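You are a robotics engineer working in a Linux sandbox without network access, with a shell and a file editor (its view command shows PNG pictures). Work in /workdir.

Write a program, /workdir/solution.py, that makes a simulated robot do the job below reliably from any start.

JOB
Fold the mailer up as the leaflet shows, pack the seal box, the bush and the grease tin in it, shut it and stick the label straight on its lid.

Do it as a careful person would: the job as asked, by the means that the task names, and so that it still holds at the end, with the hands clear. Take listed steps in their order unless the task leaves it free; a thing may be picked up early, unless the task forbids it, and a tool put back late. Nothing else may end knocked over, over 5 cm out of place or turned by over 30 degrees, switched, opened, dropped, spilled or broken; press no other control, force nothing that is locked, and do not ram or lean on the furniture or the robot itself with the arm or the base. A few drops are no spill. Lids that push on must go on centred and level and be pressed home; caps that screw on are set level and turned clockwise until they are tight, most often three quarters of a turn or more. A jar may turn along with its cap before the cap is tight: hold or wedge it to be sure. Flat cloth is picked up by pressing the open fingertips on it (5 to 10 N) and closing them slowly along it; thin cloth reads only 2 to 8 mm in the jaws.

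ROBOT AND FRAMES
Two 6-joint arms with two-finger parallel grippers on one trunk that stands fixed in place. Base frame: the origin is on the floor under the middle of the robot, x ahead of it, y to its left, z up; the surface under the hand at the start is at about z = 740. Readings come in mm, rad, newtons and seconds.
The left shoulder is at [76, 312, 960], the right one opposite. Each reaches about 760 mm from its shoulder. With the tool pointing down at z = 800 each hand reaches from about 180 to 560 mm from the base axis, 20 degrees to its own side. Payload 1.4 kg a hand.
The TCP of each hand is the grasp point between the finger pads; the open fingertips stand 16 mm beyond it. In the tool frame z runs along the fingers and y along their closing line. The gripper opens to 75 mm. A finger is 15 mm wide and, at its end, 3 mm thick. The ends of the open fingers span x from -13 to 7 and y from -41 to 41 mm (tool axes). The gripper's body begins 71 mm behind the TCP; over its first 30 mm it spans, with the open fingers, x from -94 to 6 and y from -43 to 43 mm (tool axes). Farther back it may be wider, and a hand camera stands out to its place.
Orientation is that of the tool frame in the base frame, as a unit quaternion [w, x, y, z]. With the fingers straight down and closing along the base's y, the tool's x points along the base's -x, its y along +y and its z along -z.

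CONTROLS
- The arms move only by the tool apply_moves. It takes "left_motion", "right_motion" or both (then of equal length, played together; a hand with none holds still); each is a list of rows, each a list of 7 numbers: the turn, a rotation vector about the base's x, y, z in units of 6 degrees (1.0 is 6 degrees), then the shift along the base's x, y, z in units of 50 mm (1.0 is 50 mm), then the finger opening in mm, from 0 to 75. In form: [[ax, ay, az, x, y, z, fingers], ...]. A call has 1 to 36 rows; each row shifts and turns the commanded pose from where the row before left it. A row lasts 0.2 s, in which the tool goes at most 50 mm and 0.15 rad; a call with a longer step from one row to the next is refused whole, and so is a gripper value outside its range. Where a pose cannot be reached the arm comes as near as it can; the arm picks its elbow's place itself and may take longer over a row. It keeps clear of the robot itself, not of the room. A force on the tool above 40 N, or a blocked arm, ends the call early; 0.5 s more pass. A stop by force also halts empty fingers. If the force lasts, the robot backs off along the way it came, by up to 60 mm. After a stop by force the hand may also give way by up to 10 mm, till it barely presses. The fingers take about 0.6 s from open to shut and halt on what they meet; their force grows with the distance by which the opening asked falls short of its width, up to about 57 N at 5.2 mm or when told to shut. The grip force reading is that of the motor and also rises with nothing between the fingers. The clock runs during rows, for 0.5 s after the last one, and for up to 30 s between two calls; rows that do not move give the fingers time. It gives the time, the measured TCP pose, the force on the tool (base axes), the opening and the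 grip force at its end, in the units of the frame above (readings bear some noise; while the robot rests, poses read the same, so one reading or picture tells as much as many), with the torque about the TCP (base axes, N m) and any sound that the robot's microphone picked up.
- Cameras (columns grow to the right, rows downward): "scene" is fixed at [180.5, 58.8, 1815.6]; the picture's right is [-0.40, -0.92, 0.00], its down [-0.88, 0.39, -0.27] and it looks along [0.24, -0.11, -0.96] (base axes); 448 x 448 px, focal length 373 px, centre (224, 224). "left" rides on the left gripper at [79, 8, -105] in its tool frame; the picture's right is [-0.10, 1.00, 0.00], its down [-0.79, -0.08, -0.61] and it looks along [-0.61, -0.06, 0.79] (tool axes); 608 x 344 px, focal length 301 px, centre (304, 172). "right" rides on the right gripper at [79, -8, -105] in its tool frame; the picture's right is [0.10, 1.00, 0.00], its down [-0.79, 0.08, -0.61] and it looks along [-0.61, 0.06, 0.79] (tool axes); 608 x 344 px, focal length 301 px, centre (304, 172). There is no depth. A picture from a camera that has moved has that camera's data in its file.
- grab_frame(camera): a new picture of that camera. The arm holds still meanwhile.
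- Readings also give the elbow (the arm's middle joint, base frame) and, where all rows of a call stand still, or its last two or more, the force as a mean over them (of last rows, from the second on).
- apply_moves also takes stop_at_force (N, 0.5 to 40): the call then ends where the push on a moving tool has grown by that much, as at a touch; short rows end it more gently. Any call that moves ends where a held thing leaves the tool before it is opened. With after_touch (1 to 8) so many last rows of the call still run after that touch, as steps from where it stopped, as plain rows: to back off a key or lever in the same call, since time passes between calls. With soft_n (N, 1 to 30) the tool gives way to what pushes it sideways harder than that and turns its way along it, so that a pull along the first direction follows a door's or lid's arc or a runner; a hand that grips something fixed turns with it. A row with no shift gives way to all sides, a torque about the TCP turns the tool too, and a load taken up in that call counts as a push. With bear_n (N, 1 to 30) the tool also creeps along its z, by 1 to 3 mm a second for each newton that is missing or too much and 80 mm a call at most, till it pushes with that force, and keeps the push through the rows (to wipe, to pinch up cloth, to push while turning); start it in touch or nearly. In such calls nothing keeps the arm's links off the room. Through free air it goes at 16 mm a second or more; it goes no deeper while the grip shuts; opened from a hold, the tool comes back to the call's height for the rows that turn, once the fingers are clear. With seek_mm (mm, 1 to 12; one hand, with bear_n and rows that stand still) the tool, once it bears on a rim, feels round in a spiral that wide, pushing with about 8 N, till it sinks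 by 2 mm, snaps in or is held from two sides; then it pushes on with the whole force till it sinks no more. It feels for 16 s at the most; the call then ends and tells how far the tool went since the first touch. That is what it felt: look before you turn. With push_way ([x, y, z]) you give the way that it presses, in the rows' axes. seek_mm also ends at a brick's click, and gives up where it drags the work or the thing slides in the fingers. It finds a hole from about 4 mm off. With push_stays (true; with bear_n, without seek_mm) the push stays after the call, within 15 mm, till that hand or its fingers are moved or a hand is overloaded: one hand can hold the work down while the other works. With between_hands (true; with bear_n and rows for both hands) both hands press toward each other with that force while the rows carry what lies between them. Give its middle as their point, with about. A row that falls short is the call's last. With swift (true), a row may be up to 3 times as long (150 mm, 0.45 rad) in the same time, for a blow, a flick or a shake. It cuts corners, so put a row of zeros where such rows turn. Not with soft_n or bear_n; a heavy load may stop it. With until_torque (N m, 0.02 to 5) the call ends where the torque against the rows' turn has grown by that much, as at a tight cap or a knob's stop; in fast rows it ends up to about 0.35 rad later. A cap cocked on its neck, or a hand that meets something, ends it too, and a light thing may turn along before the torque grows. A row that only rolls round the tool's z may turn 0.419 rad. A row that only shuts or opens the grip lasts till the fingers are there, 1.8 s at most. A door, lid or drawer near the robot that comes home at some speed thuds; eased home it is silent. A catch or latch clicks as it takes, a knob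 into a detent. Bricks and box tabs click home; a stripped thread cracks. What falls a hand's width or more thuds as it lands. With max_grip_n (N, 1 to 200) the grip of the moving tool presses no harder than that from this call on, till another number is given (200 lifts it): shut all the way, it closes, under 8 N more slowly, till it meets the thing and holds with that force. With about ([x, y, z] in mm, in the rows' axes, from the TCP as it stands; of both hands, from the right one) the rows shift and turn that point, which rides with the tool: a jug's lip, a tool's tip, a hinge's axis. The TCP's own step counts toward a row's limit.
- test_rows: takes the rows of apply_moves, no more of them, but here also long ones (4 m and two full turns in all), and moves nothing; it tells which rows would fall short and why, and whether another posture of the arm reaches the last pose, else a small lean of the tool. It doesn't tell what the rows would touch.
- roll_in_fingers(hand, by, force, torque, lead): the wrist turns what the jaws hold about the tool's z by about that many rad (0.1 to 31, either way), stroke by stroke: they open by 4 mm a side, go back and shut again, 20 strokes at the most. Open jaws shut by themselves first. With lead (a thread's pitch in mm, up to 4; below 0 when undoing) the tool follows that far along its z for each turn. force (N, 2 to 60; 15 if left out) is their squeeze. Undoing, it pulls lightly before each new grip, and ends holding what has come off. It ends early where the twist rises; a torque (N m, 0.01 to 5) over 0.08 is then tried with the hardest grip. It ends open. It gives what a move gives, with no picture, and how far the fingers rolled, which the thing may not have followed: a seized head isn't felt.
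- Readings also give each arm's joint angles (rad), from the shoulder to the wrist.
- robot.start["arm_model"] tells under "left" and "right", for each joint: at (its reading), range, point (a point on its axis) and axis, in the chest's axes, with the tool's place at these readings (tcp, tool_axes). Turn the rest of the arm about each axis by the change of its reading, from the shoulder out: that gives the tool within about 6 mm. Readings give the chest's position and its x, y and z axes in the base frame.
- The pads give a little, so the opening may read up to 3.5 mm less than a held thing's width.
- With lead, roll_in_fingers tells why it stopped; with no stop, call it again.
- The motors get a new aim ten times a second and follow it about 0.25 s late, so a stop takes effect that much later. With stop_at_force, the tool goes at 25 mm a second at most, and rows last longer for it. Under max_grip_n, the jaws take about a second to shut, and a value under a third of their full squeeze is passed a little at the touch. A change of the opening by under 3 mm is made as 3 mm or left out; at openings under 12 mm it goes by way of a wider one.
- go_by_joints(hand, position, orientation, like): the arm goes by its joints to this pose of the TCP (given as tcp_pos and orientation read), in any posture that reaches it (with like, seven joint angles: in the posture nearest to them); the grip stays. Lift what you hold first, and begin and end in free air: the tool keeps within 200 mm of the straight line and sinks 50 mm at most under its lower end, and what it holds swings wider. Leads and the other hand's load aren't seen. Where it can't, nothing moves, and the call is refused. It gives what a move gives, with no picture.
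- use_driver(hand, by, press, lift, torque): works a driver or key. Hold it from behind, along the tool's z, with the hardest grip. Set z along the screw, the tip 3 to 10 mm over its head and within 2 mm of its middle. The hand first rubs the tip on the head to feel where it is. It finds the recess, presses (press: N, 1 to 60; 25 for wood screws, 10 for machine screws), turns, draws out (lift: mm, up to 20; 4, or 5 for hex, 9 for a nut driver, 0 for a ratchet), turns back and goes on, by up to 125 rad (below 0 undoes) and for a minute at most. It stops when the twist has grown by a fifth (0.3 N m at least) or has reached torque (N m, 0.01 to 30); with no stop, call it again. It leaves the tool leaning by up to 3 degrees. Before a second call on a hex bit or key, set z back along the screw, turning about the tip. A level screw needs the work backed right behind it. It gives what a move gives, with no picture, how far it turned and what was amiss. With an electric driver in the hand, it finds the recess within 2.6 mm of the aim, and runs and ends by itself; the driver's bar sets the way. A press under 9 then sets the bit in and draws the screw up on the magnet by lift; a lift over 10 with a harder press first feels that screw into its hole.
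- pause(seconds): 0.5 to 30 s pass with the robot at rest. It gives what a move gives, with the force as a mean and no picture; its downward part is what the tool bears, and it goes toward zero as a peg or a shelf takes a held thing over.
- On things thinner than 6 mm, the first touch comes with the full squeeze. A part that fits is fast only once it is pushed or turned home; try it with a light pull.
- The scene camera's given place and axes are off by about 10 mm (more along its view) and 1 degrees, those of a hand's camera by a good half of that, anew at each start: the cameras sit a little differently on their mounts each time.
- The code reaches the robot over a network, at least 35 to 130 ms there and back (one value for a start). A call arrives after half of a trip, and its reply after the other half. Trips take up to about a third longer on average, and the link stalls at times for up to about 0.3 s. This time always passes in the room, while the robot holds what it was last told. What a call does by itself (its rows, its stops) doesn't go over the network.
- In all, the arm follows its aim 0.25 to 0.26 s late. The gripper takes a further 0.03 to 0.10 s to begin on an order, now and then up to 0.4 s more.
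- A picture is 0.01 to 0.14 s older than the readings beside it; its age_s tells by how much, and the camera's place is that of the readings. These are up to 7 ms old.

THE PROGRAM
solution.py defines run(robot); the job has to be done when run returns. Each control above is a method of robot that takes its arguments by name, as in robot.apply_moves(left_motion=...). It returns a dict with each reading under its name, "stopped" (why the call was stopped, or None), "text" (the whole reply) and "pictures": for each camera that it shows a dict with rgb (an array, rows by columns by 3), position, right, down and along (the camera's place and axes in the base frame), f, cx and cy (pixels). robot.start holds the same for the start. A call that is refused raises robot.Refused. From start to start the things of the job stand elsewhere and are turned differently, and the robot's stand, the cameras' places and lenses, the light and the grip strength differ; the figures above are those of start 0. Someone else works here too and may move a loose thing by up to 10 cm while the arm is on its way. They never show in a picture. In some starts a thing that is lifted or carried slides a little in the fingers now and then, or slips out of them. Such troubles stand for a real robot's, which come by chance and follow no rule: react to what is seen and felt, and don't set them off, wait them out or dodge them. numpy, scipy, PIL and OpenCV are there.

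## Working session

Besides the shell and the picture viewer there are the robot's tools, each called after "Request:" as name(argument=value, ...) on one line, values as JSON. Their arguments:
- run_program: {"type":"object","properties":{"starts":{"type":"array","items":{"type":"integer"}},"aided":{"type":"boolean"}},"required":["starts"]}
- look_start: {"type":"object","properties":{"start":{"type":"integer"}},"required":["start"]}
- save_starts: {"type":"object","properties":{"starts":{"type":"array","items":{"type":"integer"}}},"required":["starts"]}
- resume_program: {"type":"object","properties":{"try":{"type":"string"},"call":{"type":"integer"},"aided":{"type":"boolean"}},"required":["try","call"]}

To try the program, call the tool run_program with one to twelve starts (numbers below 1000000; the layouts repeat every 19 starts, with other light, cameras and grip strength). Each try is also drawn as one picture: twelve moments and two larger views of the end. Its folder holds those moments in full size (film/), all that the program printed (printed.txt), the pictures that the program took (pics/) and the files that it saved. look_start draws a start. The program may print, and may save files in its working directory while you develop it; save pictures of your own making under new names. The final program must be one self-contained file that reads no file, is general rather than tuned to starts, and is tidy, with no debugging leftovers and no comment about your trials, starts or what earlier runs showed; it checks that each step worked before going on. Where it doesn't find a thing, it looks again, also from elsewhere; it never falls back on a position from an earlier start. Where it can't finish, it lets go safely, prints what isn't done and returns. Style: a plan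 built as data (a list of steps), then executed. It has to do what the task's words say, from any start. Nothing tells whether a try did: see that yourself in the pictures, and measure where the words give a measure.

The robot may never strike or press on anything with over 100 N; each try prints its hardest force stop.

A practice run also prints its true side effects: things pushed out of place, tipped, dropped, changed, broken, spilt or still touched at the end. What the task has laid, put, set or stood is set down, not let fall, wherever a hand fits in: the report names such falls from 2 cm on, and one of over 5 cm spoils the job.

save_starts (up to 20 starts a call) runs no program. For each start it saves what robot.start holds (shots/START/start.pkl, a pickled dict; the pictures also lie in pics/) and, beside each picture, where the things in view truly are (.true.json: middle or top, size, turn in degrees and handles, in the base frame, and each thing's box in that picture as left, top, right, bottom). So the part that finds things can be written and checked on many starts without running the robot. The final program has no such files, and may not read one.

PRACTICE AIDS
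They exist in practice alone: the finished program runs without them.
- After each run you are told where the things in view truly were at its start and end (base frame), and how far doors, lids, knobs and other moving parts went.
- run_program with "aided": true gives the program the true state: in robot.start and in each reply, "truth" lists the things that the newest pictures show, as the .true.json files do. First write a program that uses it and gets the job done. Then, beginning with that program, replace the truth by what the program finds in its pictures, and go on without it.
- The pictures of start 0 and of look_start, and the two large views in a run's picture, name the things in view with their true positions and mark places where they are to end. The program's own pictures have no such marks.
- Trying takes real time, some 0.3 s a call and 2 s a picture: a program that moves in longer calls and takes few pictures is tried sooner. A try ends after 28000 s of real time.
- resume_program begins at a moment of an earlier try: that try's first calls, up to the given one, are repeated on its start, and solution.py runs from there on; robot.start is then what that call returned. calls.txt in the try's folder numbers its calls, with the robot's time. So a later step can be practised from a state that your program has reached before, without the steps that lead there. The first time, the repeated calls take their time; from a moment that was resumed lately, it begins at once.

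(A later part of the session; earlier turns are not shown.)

```bash
cd /workdir; wc -l dev/src/*.py dev/*.py; cat dev/src/1_arm.py
```

```text
   301 dev/src/1_arm.py
   350 dev/src/2_see.py
   161 dev/src/2_things.py
   238 dev/src/3_cell.py
   302 dev/src/4_fold.py
   128 dev/src/5_lid.py
   173 dev/src/6_pack.py
   152 dev/src/7_label.py
   162 dev/src/8_place.py
   113 dev/src/9_plan.py
    14 dev/L.py
    84 dev/ba.py
    39 dev/base.py
    47 dev/colfit.py
     6 dev/cu.py
    39 dev/dp.py
    54 dev/dry.py
    18 dev/e1.py
    10 dev/e10.py
    20 dev/e11.py
    21 dev/e12.py
    24 dev/e2.py
     8 dev/e3.py
    12 dev/e4.py
    19 dev/e5.py
    28 dev/e6.py
    16 dev/e7.py
    17 dev/e8.py
    13 dev/e9.py
     4 dev/ed.py
    30 dev/err.py
    20 dev/err2.py
    33 dev/fake.py
     8 dev/fing.py
   116 dev/harness.py
    23 dev/hs.py
    10 dev/hv.py
    29 dev/kin.py
    17 dev/kin0.py
     2 dev/lib.py
    13 dev/off.py
    23 dev/ops.py
    46 dev/rc.py
    20 dev/reach.py
    17 dev/rect.py
    16 dev/rect2.py
   186 dev/rig.py
    18 dev/sheet.py
    16 dev/stiff.py
    13 dev/t1.py
    14 dev/tips.py
    16 dev/top.py
    20 dev/tv.py
     4 dev/x1.py
     7 dev/x2.py
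    29 dev/x3.py
     5 dev/x4.py
     5 dev/x5.py
    10 dev/x6.py
     6 dev/x7.py
    21 dev/x8.py
    36 dev/x9.py
     6 dev/zoom.py
  3408 total
"""Fold a roll-end mailer, pack three parts in it, shut it and label it.

Lengths are in mm, forces in N and angles in degrees, but for the arms' joints (rad).
The mailer's own frame has its origin under the middle of its floor, u to the right,
v toward the lid and z up. Moves are written for its right side and mirrored for the left.
"""
import re
from collections import Counter, namedtuple
from contextlib import suppress
from copy import deepcopy
from functools import lru_cache, partial
from itertools import product

import cv2
import numpy as np
from scipy.ndimage import distance_transform_edt, map_coordinates
from scipy.optimize import least_squares
from scipy.spatial import ConvexHull
from scipy.spatial.transform import Rotation

TABLE = 740.0
RIGHT, LEFT = 1, -1
NAME = {RIGHT: "right", LEFT: "left"}


class Trouble(Exception):
    """A step did not go as it should."""


# ---------------------------------------------------------------- geometry

def vec(*values):
    return np.array(values, float)


UP = vec(0, 0, 1)


def sind(angle):
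    return np.sin(np.radians(angle))


def cosd(angle):
    return np.cos(np.radians(angle))


def rx(angle):
    c, s = cosd(angle), sind(angle)
    return np.array([[1, 0, 0], [0, c, -s], [0, s, c]])


def ry(angle):
    c, s = cosd(angle), sind(angle)
    return np.array([[c, 0, s], [0, 1, 0], [-s, 0, c]])


def rz(angle):
    c, s = cosd(angle), sind(angle)
    return np.array([[c, -s, 0], [s, c, 0], [0, 0, 1]])


def rotation(vector):
    return Rotation.from_rotvec(vector, degrees=True).as_matrix()


def turn_of(matrix):
    return Rotation.from_matrix(matrix).as_rotvec(degrees=True)


def norm(vectors):
    return np.linalg.norm(vectors, axis=-1)


def unit(vectors):
    return vectors / (norm(vectors)[..., None] + 1e-9)


def wrap(angle, period=360):
    return (angle + period / 2) % period - period / 2


def attitude(head, lean=0, tilt=0):
    """Tool axes, fingers down, with the camera's side facing the heading `head`.

    `lean` moves the wrist toward that heading, `tilt` to the right of it, where the tool's +y is.
    """
    return rz(head) @ ry(lean) @ rx(tilt) @ np.diag([1.0, -1, -1])


# ---------------------------------------------------------------- arms

# A waypoint: the point between the fingertips, the tool's axes, the opening,
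# the wrench that the tool is to exert there, and the mm per row on the way to it.
Way = namedtuple("Way", "tip axes grip load pace", defaults=(np.zeros(6), 40))

TIP = vec(0, 0, 16)
FLANGE = vec(166.3, 0, -44)
TOOL_ON_FLANGE = np.array([[0, 0, 1.0], [0, 1, 0], [-1, 0, 0]])
JOINT_RANGE = np.array([[-2.58, 2.58], [-1.535, 2.059], [-1.30, 1.483],
                        [-1.535, 1.535], [-1.535, 1.535], [-2.059, 2.059]])
JOINT_STIFFNESS = vec(80, 60, 60, 12, 12, 10)
JOINT_LAG = np.radians([0.1, 0.3, 0.17, 0.3, 0.3, 0.2])
LINK_WEIGHTS = vec(1.5, 1, 0.45, 0.4, 0.7) * 9.81e-3
# Errors of an arm: joint offsets, sag per N m, and the camera's shift and turn on its mount.
ERROR_MEAN = np.r_[np.zeros(6), 0, 0.05, 0.17, 0.8, 0.5, 0, np.zeros(6)]
ERROR_SPREAD = np.r_[1.5, 1.5, 2, 3, 2, 2, 0.01, 0.08, 0.12, 0.3, 0.3, 0.01, 6, 5, 6, 0.6, 0.6, 0.6]
# Cross-sections of a finger from its end to its root: z, least x, thickness.
FINGER = [(16, -7, 3), (-12, -31, 9), (-57, -93, 21)]


def block(xs, ys, zs):
    return np.array(list(product(xs, ys, zs)), float)


TRUNK_FRONT = block((110, 130, 150), np.arange(-450, 451, 10), np.linspace(840, 893, 5))


def hand_parts(grip):
    """Corners of the hand's convex parts in tool axes, from the point between the fingertips."""
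    sections = [block((x, 7), (grip / 2, grip / 2 + thick), (z,)) for z, x, thick in FINGER]
    finger = [np.r_[a, b] for a, b in zip(sections, sections[1:])]
    parts = finger + [part * (1, -1, 1) for part in finger]
    half = max(43, grip / 2 + 22)
    parts += [block((-94, 7), (-half, half), (-57, -100)), block((-77, -11), (-33, 33), (-100, -200)),
              block((66, 96), (-20, 20), (-100, -130))]
    return [part - TIP for part in parts]


def filled(corners, steps):
    """Points on the lines between any two corners."""
    first, second = corners[np.array(np.triu_indices(len(corners), 1))]
    return np.concatenate([corners] + [first + (second - first) * k / steps for k in range(1, steps)])


@lru_cache
def hand_cloud(grip):
    return np.unique(np.concatenate([filled(part, 4) for part in hand_parts(grip)]), axis=0)


def hand_points(way):
    return hand_cloud(round(way.grip)) @ way.axes.T + way.tip


@lru_cache
def hand_planes(grip):
    return [np.unique(ConvexHull(part).equations.round(4), axis=0) for part in hand_parts(grip)]


def hand_gap(way, points):
    """How far the hand stays from these points, up to 50 mm."""
    local = (points - way.tip) @ way.axes
    local = local[norm(local - (0, 0, -100)) < 200]
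    return min((local @ planes[:, :3].T + planes[:, 3]).max(1).min(initial=50) for planes in hand_planes(round(way.grip)))


def joint_margin(joints):
    """How far the joints are from their limits; a stretched elbow counts as nearer, as it gains little reach."""
    margins = np.minimum(joints - JOINT_RANGE[:, 0], JOINT_RANGE[:, 1] - joints)
    return np.minimum(margins.min(-1), 0.7 * (joints[..., 2] - JOINT_RANGE[2, 0]) ** 2)


class Arm:
    """One arm: its kinematics, its calibrated errors and what it was last told."""

    def __init__(self, side, start):
        self.side, self.name = side, NAME[side]
        self.shoulder = vec(60, -300 * side, 960)
        self.errors = ERROR_MEAN.copy()
        self.read(start)
        self.restart()
        picture = start["pictures"][self.name]
        tcp, axes = self.sent
        self.camera_place = axes.T @ (picture["position"] - tcp)
        self.camera_axes = rotation(turn_of(axes.T @ np.c_[picture["right"], picture["down"], picture["along"]]))

    def chain(self, joints):
        """The TCP, the tool's axes, and a point and the direction of each joint's axis."""
        offsets = [(0, 0, 0), (20, 0, 0), (0, 0, 264), (245, 0, 60), (74, 0, 0), (0, 0, 0)]
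        point, axes, points, directions = self.shoulder, np.eye(3), [], []
        for offset, axis, angle in zip(offsets, (2, 1, 1, 1, 2, 0), np.degrees(joints)):
            point = point + axes @ offset
            points.append(point)
            directions.append(axes[:, axis])
            axes = axes @ (rx, ry, rz)[axis](angle)
        return point + axes @ FLANGE, axes @ TOOL_ON_FLANGE, np.array(points), np.array(directions)

    def inverse(self, tcp, axes):
        """The joints for a pose of the TCP, or for an array of poses."""
        flange = axes @ TOOL_ON_FLANGE.T
        x, y, z = np.moveaxis(tcp - flange @ FLANGE - self.shoulder, -1, 0)
        swing, flange = np.arctan2(y, x), np.moveaxis(flange, (-2, -1), (0, 1))
        ahead = np.cos(swing) * flange[0] + np.sin(swing) * flange[1]
        aside = np.cos(swing) * flange[1] - np.sin(swing) * flange[0]
        pitch = np.arctan2(-flange[2, 0], ahead[0])
        out, up = np.hypot(x, y) - 20 - 74 * np.cos(pitch), z + 74 * np.sin(pitch)
        forearm = np.hypot(245, 60)
        bend = np.arccos(np.clip((out ** 2 + up ** 2 - 264 ** 2 - forearm ** 2) / (2 * 264 * forearm), -1, 1))
        shoulder = np.arctan2(out, up) - np.arctan2(forearm * np.sin(bend), 264 + forearm * np.cos(bend))
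        elbow = bend - np.arctan2(245, 60)
        return np.stack([swing, shoulder, elbow, pitch - shoulder - elbow,
                         np.arcsin(np.clip(aside[0], -1, 1)), np.arctan2(-aside[2], aside[1])], -1)

    def gravity(self, joints):
        _, axes, points, directions = self.chain(joints)
        centres = np.r_[(points[1:4] + points[2:5]) / 2, points[4] + np.outer((20, 75), axes[:, 2])]
        arms = np.array([LINK_WEIGHTS[j - 1:] @ (centres[j - 1:] - points[j]) for j in range(1, 6)])
        return np.r_[0, arms[:, 0] * directions[1:, 1] - arms[:, 1] * directions[1:, 0]]

    def deflection(self, torques, errors):
        return np.radians(errors[:6] + errors[6:12] * torques)

    def joints_for(self, tip, axes):
        """The joint readings at which the fingertips truly have this pose."""
        true = joints = self.inverse(tip - axes @ TIP, axes)
        for _ in range(2):
            joints = true - self.deflection(self.gravity(joints), self.errors)
        return joints

    def pose(self, joints=None):
        """Where the fingertips truly are at these joint readings (default: the present ones)."""
        joints = self.joints if joints is None else joints
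        tcp, axes = self.chain(joints + self.deflection(self.gravity(joints), self.errors))[:2]
        return tcp + axes @ TIP, axes

    def room(self, way):
        """How freely this pose is reached: the lesser of the gap to the trunk and 100 times the joints' margin."""
        return min(100 * joint_margin(self.joints_for(way.tip, way.axes)), hand_gap(way, TRUNK_FRONT))

    def camera(self, joints, torques, errors):
        tcp, axes = self.chain(joints + self.deflection(torques, errors))[:2]
        place, camera_axes = self.mount(errors)
        return tcp + axes @ place, axes @ camera_axes

    def mount(self, errors):
        return self.camera_place + errors[12:15], self.camera_axes @ rotation(errors[15:18])

    def read(self, reply):
        q, s = reply[self.name + "_joint angles"], self.side
        rough = vec(s * q[0], q[1], q[3] - np.pi / 2, q[4], s * (np.pi / 2 - q[5]), s * q[6])
        self.joints = self.inverse(vec(*reply[self.name + "_tcp_pos"]), self.chain(rough)[1])
        self.width = reply[self.name + "_gripper_width"]
        self.force = vec(*reply[self.name + "_ft_force"])

    def restart(self):
        """Takes the measured pose as the commanded one, as the robot does after a stop."""
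        self.aim, self.lag = self.joints, np.zeros(6)
        self.sent = self.chain(self.joints)[:2]
        self.goal = Way(*self.pose(), self.goal.grip if hasattr(self, "goal") else min(self.width, 75))

    def trim(self):
        """In free air: makes the next row correct most of what the arm fell short by."""
        miss = self.aim - self.joints
        share = 1.0 if np.abs(miss).max() > 0.02 else 0.6
        self.sent = self.chain(self.aim + self.lag - share * miss)[:2]

    def sample(self, ways, by_joints=False):
        """The path through these waypoints as (joints, opening, wrench), one for each row."""
        samples, last, joints = [], self.goal, self.aim
        for way in ways:
            turn = turn_of(way.axes @ last.axes.T)
            end = self.joints_for(way.tip, way.axes)
            if by_joints:
                between = [self.chain(joints + (end - joints) * k)[:2] for k in np.linspace(0, 1, 9)]
                length = 8 * max(norm(b[0] - a[0]) for a, b in zip(between, between[1:]))
                angle = 8 * max(norm(turn_of(b[1] @ a[1].T)) for a, b in zip(between, between[1:]))
            else:
                length, angle = norm(way.tip - last.tip), norm(turn)
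            count = int(np.ceil(max(1, length / way.pace, angle / min(6.5, way.pace / 3),
                                    norm((way.load - last.load)[:3]) / 3)))
            for k in np.arange(1, count + 1) / count:
                step = joints + (end - joints) * k if by_joints else self.joints_for(
                    last.tip + (way.tip - last.tip) * k, rotation(turn * k) @ last.axes)
                samples.append((step, last.grip + (way.grip - last.grip) * k,
                                last.load + (way.load - last.load) * k))
            last, joints = way, end
        return samples

    def levers(self, joints):
        """The joints' torques for each unit of a wrench at the fingertips."""
        tcp, axes, points, directions = self.chain(joints)
        return np.c_[np.cross(directions, (tcp + axes @ TIP - points) / 1000), directions]

    def wind_up(self, joints, load):
        """How far the soft joints must be told to go on for the tool to exert this wrench."""
        return self.levers(joints) @ load / JOINT_STIFFNESS

    def lacking_force(self):
        """The further force that would bring the fingertips to their goal."""
        levers = self.levers(self.joints)[:, :3]
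        return np.linalg.solve(1000 * levers.T / JOINT_STIFFNESS @ levers + np.eye(3), self.goal.tip - self.pose()[0])

    def row(self, joints, grip, load):
        self.lag = np.clip(self.lag + 2 * (joints - self.aim), -JOINT_LAG, JOINT_LAG)
        self.aim = joints
        tcp, axes = self.chain(joints + self.lag + self.wind_up(joints, load))[:2]
        turn, shift = turn_of(axes @ self.sent[1].T), tcp - self.sent[0]
        share = min(1, 8.5 / (norm(turn) + 1e-9), 49.5 / (norm(shift) + 1e-9))
        self.sent = self.sent[0] + shift * share, rotation(turn * share) @ self.sent[1]
        return [float(x) for x in (*(turn * share / 6), *(shift * share / 50), grip)]
```

```bash
cd /workdir; cat dev/src/3_cell.py
```

```text
# ---------------------------------------------------------------- the robot and what it knows

class Side:
    """Turns poses given for the mailer's right side into waypoints for its right or left side."""

    def __init__(self, mailer, sign):
        self.origin, self.sign = mailer.origin, sign
        self.turn = mailer.axes * (sign, 1, 1)
        self.folds = {name.replace(NAME[sign] + " ", ""): angle for name, angle in mailer.folds.items()}

    def spot(self, panel, u, v, folds=()):
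        """Where a point of the blank is with these creases changed, and the way that its inner face looks."""
        folds = {**self.folds, **dict(folds)}
        axes, shifts = Mailer((0, 0, 0), {name: folds.get(name.replace("right ", ""), 0) for name in PANELS}).frames()
        number = list(PANELS).index(panel if panel in PANELS else "right " + panel)
        return axes[number] @ vec(u, v, 0) + shifts[number] - UP * TABLE, axes[number][:, 2]

    def way(self, point, axes, grip, finger=0, force=(0, 0, 0), pace=40):
        """Puts the end of a pad (finger +1 or -1, by the tool's y) or the middle (0) at `point`, pushing there."""
        offset = self.turn @ axes[:, 1] * finger * grip / 2
        force = self.turn @ vec(*force)
        return Way(self.origin + self.turn @ vec(*point) - offset, self.turn @ axes * (1, self.sign, 1),
                   grip, np.r_[force, np.cross(offset / 1000, force)], pace)

    def shifted(self, way, *shift, pace=30):
        return way._replace(tip=way.tip + self.turn @ vec(*shift), load=np.zeros(6), pace=pace)


def raised(way, height, pace=40):
    return way._replace(tip=way.tip + UP * height, load=np.zeros(6), pace=pace)


def parked(side):
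    return Way(vec(290, -380 * side, 930), attitude(180), 0)


class Cell:
    """The robot, its arms, and the latest knowledge of the mailer and the table."""

    def __init__(self, robot):
        self.robot = robot
        self.arms = {side: Arm(side, robot.start) for side in NAME}
        self.mailer = Mailer((340, 0, -90))
        self.table = self.label = self.held_part = self.held_label = None
        self.parts, self.needs, self.keep_clear = {}, {}, np.zeros((0, 3))
        self.heard = ""

    def side(self, sign):
        return Side(self.mailer, sign)

    def move(self, paths, by_joints=False, free=False, still=0, grip_force=None):
        """Takes the hands along their waypoints together; `free` says that they end touching nothing."""
        samples = {side: self.arms[side].sample(ways, by_joints) for side, ways in paths.items()}
        count = max(map(len, samples.values())) + still
        for side, path in samples.items():
            if min(joint_margin(joints) for joints, _, _ in path) < 0:
                raise Trouble(f"the {NAME[side]} hand cannot reach there")
            path += path[-1:] * (count - len(path))
        options = {"max_grip_n": grip_force} if grip_force else {}
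        done = 0
        while done < count:
            done += self.send({NAME[side] + "_motion": [self.arms[side].row(*row) for row in path[done:done + 36]]
                               for side, path in samples.items()}, options)
        for side, ways in paths.items():
            self.arms[side].goal = ways[-1]
            if free:
                self.arms[side].trim()

    def send(self, motions, options):
        """Plays rows and tells how many were done; card that slips from between the fingers only delays them."""
        try:
            reply = self.robot.apply_moves(**motions, **options)
            fault = reply["stopped"] or ("out of reach" in reply["text"] and "an arm fell short")
        except self.robot.Refused as refusal:
            reply, fault = self.robot.pause(seconds=0.5), str(refusal)
        self.heard += reply["text"]
        for arm in self.arms.values():
            arm.read(reply)
            if fault and (arm.name + "_motion" in motions or arm.name in fault):
                arm.restart()
        slip = re.search(r"row (\d+).*left the tool", fault or "")
        if fault and not slip:
            raise Trouble(fault)
        return int(slip[1]) if slip else 36

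    def hands(self):
        return [part @ axes.T + tip for arm in self.arms.values()
                for tip, axes in [arm.pose()] for part in hand_parts(arm.width)]

    def view(self, side):
        arm = self.arms[side]
        picture = self.robot.grab_frame(camera=arm.name)["pictures"][arm.name]
        place, axes = arm.camera(arm.joints, arm.gravity(arm.joints), arm.errors)
        view = View(picture, place, axes, [part for part in self.hands() if norm(part.mean(0) - place) > 40])
        view.side, view.joints, view.torques = side, arm.joints, arm.gravity(arm.joints)
        return view

    def scene_view(self):
        picture = self.robot.grab_frame(camera="scene")["pictures"]["scene"]
        axes = np.c_[picture["right"], picture["down"], picture["along"]]
        return View(picture, vec(*picture["position"]), axes, self.hands())

    def home(self, *sides):
        """Takes the hands to where their cameras overlook the mailer from its front corners."""
        frame = Mailer(self.mailer.place.clip((340, -120, -105), (460, 120, -75)))
        self.move({side: [Side(frame, side).way((150, -85, 215), attitude(-35, 20), 75 * (not self.holds(side)))]
                   for side in sides or NAME}, True, True)

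    def holds(self, side):
        return bool(self.held_label and side == RIGHT or self.held_part and side == self.held_part[0])

    def look(self, ranges=None, span=(12, 12, 6)):
        """Finds the mailer's place anew, and the creases named in `ranges`, each within its range."""
        self.home()
        views = [self.view(side) for side in NAME]
        self.mailer, share = track(self.mailer, views, ranges or {}, span)
        return self.mailer.folds

    def look_closely(self, side, creases=()):
        """A view from where this hand is, and the mailer as it shows there."""
        view = self.view(side)
        return view, refine(self.mailer, [view], [view.blueness()], creases, (24, 12, 6, 3))

    def aim(self, side, creases=()):
        """Looks from close by. Returns the mailer's side, shifted by what this hand is off by here."""
        view, seen = self.look_closely(side, creases)
        tip = self.arms[side].pose()[0]
        true_tip = view.place + view.axes @ view.read[1].T @ (tip - view.read[0])
        self.mailer = Mailer(self.mailer.place, seen.folds)
        frame = Side(seen, side)
        frame.origin = frame.origin + tip - true_tip
        return frame

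    def check_grip(self, side, name):
        if abs(self.arms[side].width - PARTS[name].width) > 10:
            self.held_part = None
            raise Trouble(f"the {name} is not in the fingers")

    def park(self, *sides):
        self.move({side: [parked(side)] for side in sides}, True, True)


# ---------------------------------------------------------------- calibration

def calibration_poses(arm, mailer, count):
    """Poses, as unlike each other as can be, from which the hand's camera sees the blank."""
    random, poses = np.random.default_rng(0), []
    for _ in range(4000):
        axes = attitude(random.uniform(30, 330), random.uniform(-30, 25), random.uniform(-35, 35))
        sight = axes @ vec(-0.4, 0, 0.92)
        target = mailer.origin + mailer.axes @ vec(random.uniform(-50, 50), random.uniform(0, 80), 0)
        way = Way(target - sight * random.uniform(240, 380) + axes @ (TIP - arm.camera_place), axes, 75)
        points = hand_points(way)
        if (sight[2] < -0.75 and points[:, 2].min() > TABLE + 105 and 215 < points[:, 0].min()
                and points[:, 0].max() < 560 and joint_margin(arm.joints_for(way.tip, axes)) > 0.15):
            poses.append(way)
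        if len(poses) == 120:
            break
    postures = np.array([arm.joints_for(way.tip, way.axes) for way in poses]) * (1, 1, 1, 1.5, 1.5, 0.7)
    picks = [np.argmin(norm(postures - postures.mean(0)))]
    while len(picks) < count:
        picks.append(np.argmax(norm(postures[:, None] - postures[picks]).min(1)))
    return [poses[k] for k in picks[:1] + sorted(picks[1:], key=lambda k: postures[k, 5])]


def fit_errors(cell, sights, fingers):
    """Fits both arms' errors and the blank's place to the camera poses and fingertips seen so far."""
    arms, start = list(cell.arms.values()), cell.mailer

    def misfit(x):
        mailer, parts = start.changed(x[36:]), [x[36:] / (50, 50, 20)]
        for arm, errors in zip(arms, x[:36].reshape(2, 18)):
            parts.append((errors - ERROR_MEAN) / ERROR_SPREAD)
            for view, place, axes, weight in (sight for sight in sights if sight[0].side == arm.side):
                camera = arm.camera(view.joints, view.torques, errors)
                parts.append(weight @ np.r_[mailer.axes.T @ (camera[0] - mailer.origin) - place,
                                            turn_of(mailer.axes.T @ camera[1] @ axes.T) * 3.5])
            if arm.side in fingers:
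                points, found, across = fingers[arm.side]
                parts.append(((sights[0][0].project(points, *arm.mount(errors)) - found) * across).sum(1))
        return np.concatenate(parts)

    x = least_squares(misfit, np.r_[arms[0].errors, arms[1].errors, 0, 0, 0], loss="soft_l1", f_scale=2,
                      x_scale=np.r_[ERROR_SPREAD, ERROR_SPREAD, 3, 3, 1], max_nfev=8).x
    cell.mailer = start.changed(x[36:])
    for arm, errors in zip(arms, x[:36].reshape(2, 18)):
        arm.errors = errors
        arm.goal = Way(*arm.pose(arm.aim), arm.goal.grip)
    return np.sqrt(np.mean(misfit(x) ** 2))


def calibrate(cell):
    """Learns each arm's errors from pictures of the flat blank and of the fingertips. Returns the pictures."""
    cell.park(RIGHT, LEFT)
    views = [cell.scene_view()] + survey(cell)
    cell.mailer = search_place(Mailer((340, 0, -90)), views, [view.blueness() for view in views], (180, 260, 54))
    sights, fingers = [], {}
    for side, arm in cell.arms.items():
        own = []
        for way in calibration_poses(arm, cell.mailer, 8):
            cell.move({side: [way]}, True, True, still=1)
            view = cell.view(side)
            own.append(view)
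            weight = locate_camera(cell.mailer, view)
            if weight is not None:
                back = cell.mailer.axes.T
                sights.append((view, back @ (view.place - cell.mailer.origin), back @ view.axes,
                               weight @ np.kron(np.eye(2), back.T)))
                fit_errors(cell, sights, fingers)
        if sum(view.side == side for view, *_ in sights) < 5:
            raise Trouble(f"the {arm.name} camera does not see the blank's outline")
        fingers[side] = locate_fingers(arm, own)
        misfit = fit_errors(cell, sights, fingers)
        cell.park(side)
        views += own
    if misfit > 2.5:
        raise Trouble("the pictures of the blank do not agree")
    for view in views[1:]:
        arm = cell.arms[view.side]
        view.place, view.axes = arm.camera(view.joints, view.torques, arm.errors)
    return views[1:]


def lookouts(side):
    return [Way(vec(x, -y * side, z), attitude(180, lean), 0)
            for x, y, z, lean in ((250, 480, 920, -12), (250, 300, 900, -18), (330, 150, 930, 0), (400, 380, 940, 0))]


def survey(cell):
    """Pictures of the table to either side, near and far."""
    views = []
    for right, left in zip(lookouts(RIGHT), lookouts(LEFT)):
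        cell.move({RIGHT: [right], LEFT: [left]}, True, True, still=1)
        views += [cell.view(side) for side in NAME]
    cell.park(RIGHT, LEFT)
    return views
```

```bash
cd /workdir; cat dev/src/8_place.py dev/src/9_plan.py
```

```text
# ---------------------------------------------------------------- making room

USUAL_PLACE, SLIDE_COST = vec(430, -20, -92), 25
PLACES = block(np.arange(294, 511, 12), np.arange(-130, 201, 15), np.arange(-114, -65, 6))


class Rehearsal(Cell):
    """A stand-in for the cell that notes the hands' poses instead of moving them."""

    def __init__(self, cell, mailer):
        vars(self).update(vars(cell), arms=deepcopy(cell.arms), mailer=mailer, parts={}, poses={RIGHT: [], LEFT: []})
        self.home()
        self.poses = {RIGHT: [], LEFT: []}

    def move(self, paths, by_joints=False, free=False, still=0, grip_force=None):
        for side, ways in paths.items():
            arm = self.arms[side]
            self.poses[side] += ways[-1:] if by_joints else ways
            arm.goal, arm.width = ways[-1], 66
            arm.joints = arm.aim = arm.joints_for(arm.goal.tip, arm.goal.axes)

    def aim(self, side, creases=()):
        return self.side(side)

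    def check_grip(self, side, name):
        pass


def placed(places, points):
    """Points given in the mailer's frame, for each of these places of it."""
    turns = Rotation.from_rotvec(np.outer(places[:, 2], UP), degrees=True).as_matrix()
    return points @ turns.transpose(0, 2, 1) + (places * (1, 1, 0) + TABLE * UP)[:, None], turns


def thinned(points, axis):
    """Of the points in each 14 mm column along this axis, the one that is least along it."""
    points = points[np.argsort(points[:, axis])]
    columns = np.round(np.delete(points, axis, 1) / 14) @ (1, 1000)
    return points[np.unique(columns, return_index=True)[1]]


class Needs:
    """What a step asks of the mailer's place: the hands' poses, and the space that they and the card take."""

    def __init__(self, cell, action, arguments, mailer):
        stand_in = Rehearsal(cell, mailer)
        action(stand_in, *arguments)
        self.arguments, self.poses = arguments, {}
        for side, ways in ((side, ways) for side, ways in stand_in.poses.items() if ways):
            arm, axes = cell.arms[side], np.array([way.axes for way in ways])
            tcps = np.array([way.tip for way in ways]) - axes @ TIP
            joints = np.array([arm.joints_for(way.tip, way.axes) for way in ways])
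            wound = joints + [arm.wind_up(angles, way.load) for angles, way in zip(joints, ways)]
            self.poses[side] = ((tcps - mailer.origin) @ mailer.axes, mailer.axes.T @ axes,
                                np.array([joints, wound]) - arm.inverse(tcps, axes))
        hands = np.concatenate([hand_points(way) for ways in stand_in.poses.values() for way in ways])
        hands, card = ((points - mailer.origin) @ mailer.axes for points in (hands, mailer.surface(7)))
        self.space = np.r_[thinned(np.r_[hands, card], 2), thinned(hands, 1)]
        self.feet = thinned(np.r_[hands[hands[:, 2] < 5], block((-91, 91), (-75, 54), (0,))], 2)
        self.everywhere = self.rooms(cell, PLACES)

    def rooms(self, cell, places):
        """For each place, how many mm or hundredths of a rad the step has to spare there."""
        rooms = cell.table.behind_edge(placed(places, self.feet)[0]).min(1)
        for side, (tcps, axes, offsets) in self.poses.items():
            tcps, turns = placed(places, tcps)
            joints = cell.arms[side].inverse(tcps, turns[:, None] @ axes)[:, None] + offsets
            rooms = np.minimum(rooms, 100 * joint_margin(joints).min((1, 2)))
        near = rooms > -8
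        if near.any():
            rooms[near] = np.minimum(rooms[near], cell.table.gap(placed(places[near], self.space)[0]))
        return rooms


def rehearse(cell, plan):
    """Works out what each step needs, and the room that it has at each place on the table."""
    mailer = Mailer(USUAL_PLACE)
    for step in plan:
        cell.needs[step.title] = [Needs(cell, step.sketch or step.action, arguments, mailer) for arguments in step.ways]
        mailer = mailer.changed(folds=step.creases)


def schedule(cell, steps):
    """For each of these steps, the mailer's place and the way to do it, with much room and few slides in all."""
    here = cell.mailer.place
    places, low = np.r_[[here], PLACES], (cell.mailer.surface(14) - cell.mailer.origin) @ cell.mailer.axes
    rooms = [np.array([np.r_[needs.rooms(cell, places[:1]), needs.everywhere - 2] for needs in cell.needs[step.title]])
             for step in steps]
    totals = [np.zeros(len(places))]
    for room in rooms[::-1]:
        room = room.max(0)
        totals.insert(0, (26 - room).clip(0) ** 2 / 12 + 30 * (6 - room).clip(0) - 0.02 * room
                      + np.minimum(totals[0], totals[0].min() + SLIDE_COST))
    totals[0][1:] += SLIDE_COST + 0.05 * norm((PLACES - here) * (1, 1, 4))
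    for _ in range(60):
        best = np.argmin(totals[0])
        gaps = cell.table.gap(placed(np.linspace(here, places[best], 8), low)[0])
        if gaps.min() >= min(gaps[0] - 3, 8):
            break
        totals[0][best] += 1000
    chosen = []
    for step, room, total in zip(steps, rooms, totals):
        if total[best] > total.min() + SLIDE_COST:
            best = np.argmin(total + 0.05 * norm((places - places[best]) * (1, 1, 4)))
        chosen.append((places[best], cell.needs[step.title][np.argmax(room[:, best].clip(max=25))]))
    return chosen


def slide(cell, place):
    """Slides the mailer toward a place: by a finished side wall, or else by two fingertips on its floor or lid."""
    mailer = cell.mailer
    shut = mailer.folds["lid"] > 70
    walls = [side for side, name in NAME.items() if mailer.folds[name + " inner wall"] > 70 and not shut]

    def grasp(side, share):
        frame = Side(Mailer(mailer.place + (place - mailer.place) * share), side)
        if walls:
            return anchor_grasp(frame)._replace(grip=0)
        return frame.way((0, -14 * (not shut), CARD + 3 + 57 * shut), attitude(0, 24), 66, force=-8 * UP, pace=12)

    def merit(side, share):
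        return min(12, *(cell.arms[side].room(raised(grasp(side, k), z)) for k in (0, share) for z in (0, 60))) + 5 * share

    side, share = max(product(walls or NAME, (0.3, 0.6, 1 if walls else 1.1)), key=lambda choice: merit(*choice))
    start, end = grasp(side, 0), grasp(side, share)
    cell.park(-side)
    if walls:
        anchor(cell, side, 0)
        cell.move({side: [end]}, still=1)
        cell.move({side: [end._replace(grip=38)] * 3 + [withdrawn(raised(end, 40), 25, 38)]}, grip_force=200)
    else:
        drag = np.r_[5.5 * unit(end.tip - start.tip), 0, 0, 0]
        travel(cell, side, raised(start, 75))
        cell.move({side: landing(start) + [start._replace(load=start.load + drag), end._replace(load=end.load + drag)]})
        behind = (end.tip - cell.arms[side].pose()[0]) * (1, 1, 0)
        cell.move({side: [end._replace(tip=end.tip + behind, load=end.load + drag), end]})
        let_go(cell, side, height=75)
    cell.mailer = Mailer(mailer.place + (place - mailer.place) * min(share, 1), mailer.folds)
    cell.look(span=np.abs(place - mailer.place) * 0.6 + (25, 25, 10))


def make_room(cell, steps):
    """Clears the parts away and slides the mailer till the first of these steps can be done. Returns its arguments."""
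    for _ in range(9):
        chosen = schedule(cell, steps)
        place, needs = chosen[0]
        card = (cell.mailer.surface(14) - cell.mailer.origin) @ cell.mailer.axes
        swept = np.concatenate([*placed(np.linspace(cell.mailer.place, place, 6), card)[0]]
                               + [placed(spot[None], later.space)[0][0] for spot, later in chosen])
        cell.keep_clear = thinned(swept[swept[:, 2] < TABLE + 28], 2)
        in_the_way = [name for name, spot in cell.parts.items()
                      if distance_to(part_rim(name, spot), cell.keep_clear).min() < 16]
        if in_the_way and steps[0].action is not pack:
            move_aside(cell, in_the_way[0])
        elif (place != cell.mailer.place).any():
            slide(cell, place)
        else:
            cell.home()
            return needs.arguments
    raise Trouble("the mailer does not go where there is room for the step")


# ---------------------------------------------------------------- the plan

# A step: its action with the arguments for each way to do it, the angles at which it usually leaves the creases
# that it turns, the test that it has worked, and what to rehearse for it where that is not the action itself.
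Step = namedtuple("Step", "title action ways creases check sketch", defaults=(None,))
EITHER = (RIGHT, LEFT)


def fold(title, least, creases, action, sides, *arguments):
    """A step that has worked if the first of its creases is seen at `least` degrees or more."""
    return Step(title, action, [(side, *arguments) for side in sides], creases,
                lambda cell: cell.mailer.folds[next(iter(creases))] >= least)


def ear_step(side, end):
    ear = f"{NAME[side]} {end} ear"
    return fold(f"fold the {ear} in", 78, {ear: 94, end + " wall": 62}, crease_ear, [side], end)


def wall_steps(side):
    outer, top, inner = (f"{NAME[side]} {panel}" for panel in ("outer wall", "wall top", "inner wall"))
    return [fold(f"raise the {outer}", 35, {outer: 50, inner: 3}, raise_side, [side]),
            fold(f"roll the {inner} in", 80, {outer: 90, top: 82, inner: 98, "front wall": 88, "back wall": 88},
                 roll_side, [side])]


PLAN = [
    fold("bend the back wall up", 6, {"back wall": 13}, pinch_up, EITHER, (96, 110.3), 0, -2, -1),
    fold("lift the back wall", 32, {"back wall": 40, "right lid wing": 5, "left lid wing": 5}, lift_back_wall, EITHER[::-1]),
    fold("crease the back wall", 55, {"back wall": 75}, crease_back_wall, EITHER[::-1]),
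    fold("bend the front wall up", 6, {"front wall": 11}, pinch_up, EITHER, (50, -112.5), 0, 3, 1, 25),
    fold("crease the front wall", 55, {"front wall": 78}, crease_front_wall, EITHER),
    *(ear_step(side, end) for side in EITHER for end in ("back", "front")),
    *wall_steps(RIGHT),
    *wall_steps(LEFT),
    *(Step(f"pack the {name}", pack, [(name,)], {}, partial(packed, name=name), put_in) for name in PARTS),
    *(fold(f"fold the {name} lid wing in", 80, {name + " lid wing": 90}, crease_wing, [side])
      for side, name in NAME.items()),
    fold("fold the tuck flap in", 60, {"tuck flap": 68, "lid": -14}, crease_tuck, EITHER),
    fold("shut the lid", 85, {"lid": 90, "tuck flap": 89}, shut_lid, EITHER),
    Step("stick the label on", stick_label, [()], {}, labelled, sketch_label),
]


def look_round(cell):
    """Calibrates the arms, finds the job's things and maps the table."""
    views = calibrate(cell)
    cell.label = spot_label(views)
    cell.parts = {name: spot_part(name, views) for name in PARTS}
    missing = [name for name, place in [("label", cell.label), *cell.parts.items()] if place is None]
    if missing:
        raise Trouble(f"the {missing[0]} is not to be seen")
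    cell.table = Table(views, np.concatenate([cell.mailer.surface(10)[:, :2]]
                                             + [part_rim(*part) for part in cell.parts.items()]))


def back_off(cell):
    """Puts back a part that is held, lets go of the card, and draws the hands clear."""
    if cell.held_part:
        side, name, grasp = cell.held_part
        travel(cell, side, raised(grasp._replace(grip=0), 40))
        set_down(cell, side, grasp, 30)
        cell.parts[name] = vec(*grasp.tip[:2], np.degrees(np.arctan2(grasp.axes[1, 0], grasp.axes[0, 0])))
    for side, arm in cell.arms.items():
        loose = Way(*arm.pose(), 0 if cell.holds(side) else min(arm.width + 18, 75))
        if loose.tip[2] < TABLE + 190:
            with suppress(Trouble):
                cell.move({side: [loose] * 3 + [raised(withdrawn(loose, 45), 35, 15)]},
                          grip_force=None if cell.holds(side) else 200)


def attempt(cell, steps):
    """Does the first of these steps and tells whether it has worked."""
    step, before = steps[0], cell.mailer.folds
    try:
        step.action(cell, *make_room(cell, steps))
    except Trouble as trouble:
        print(f"{step.title}: {trouble}")
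        back_off(cell)
    cell.look({name: (min(before[name], step.creases[name]) - 15, max(before[name], step.creases[name]) + 22)
               for name in PANELS if name in step.creases}, (30, 30, 10))
    return step.check(cell)


def carry_out(cell, plan, done):
    """Goes through the plan, adding to `done`. A step that fails is tried again, after the one before if need be."""
    failures = Counter()
    while len(done) < len(plan):
        step = plan[len(done)]
        if attempt(cell, plan[len(done):]):
            done.append(step)
            continue
        failures[step.title] += 1
        if failures[step.title] == 4:
            raise Trouble(f"four tries to {step.title} have failed")
        if done and set(list(done[-1].creases)[:1]) & set(step.creases) and not done[-1].check(cell):
            done.pop()


def run(robot):
    cell, done = Cell(robot), []
    try:
        look_round(cell)
        rehearse(cell, PLAN)
        carry_out(cell, PLAN, done)
    except Trouble as trouble:
        print(f"Stopped: {trouble}. Not done: {'; '.join(step.title for step in PLAN[len(done):])}.")
        with suppress(Trouble):
            back_off(cell)
    with suppress(Trouble):
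        cell.park(RIGHT, LEFT)
```

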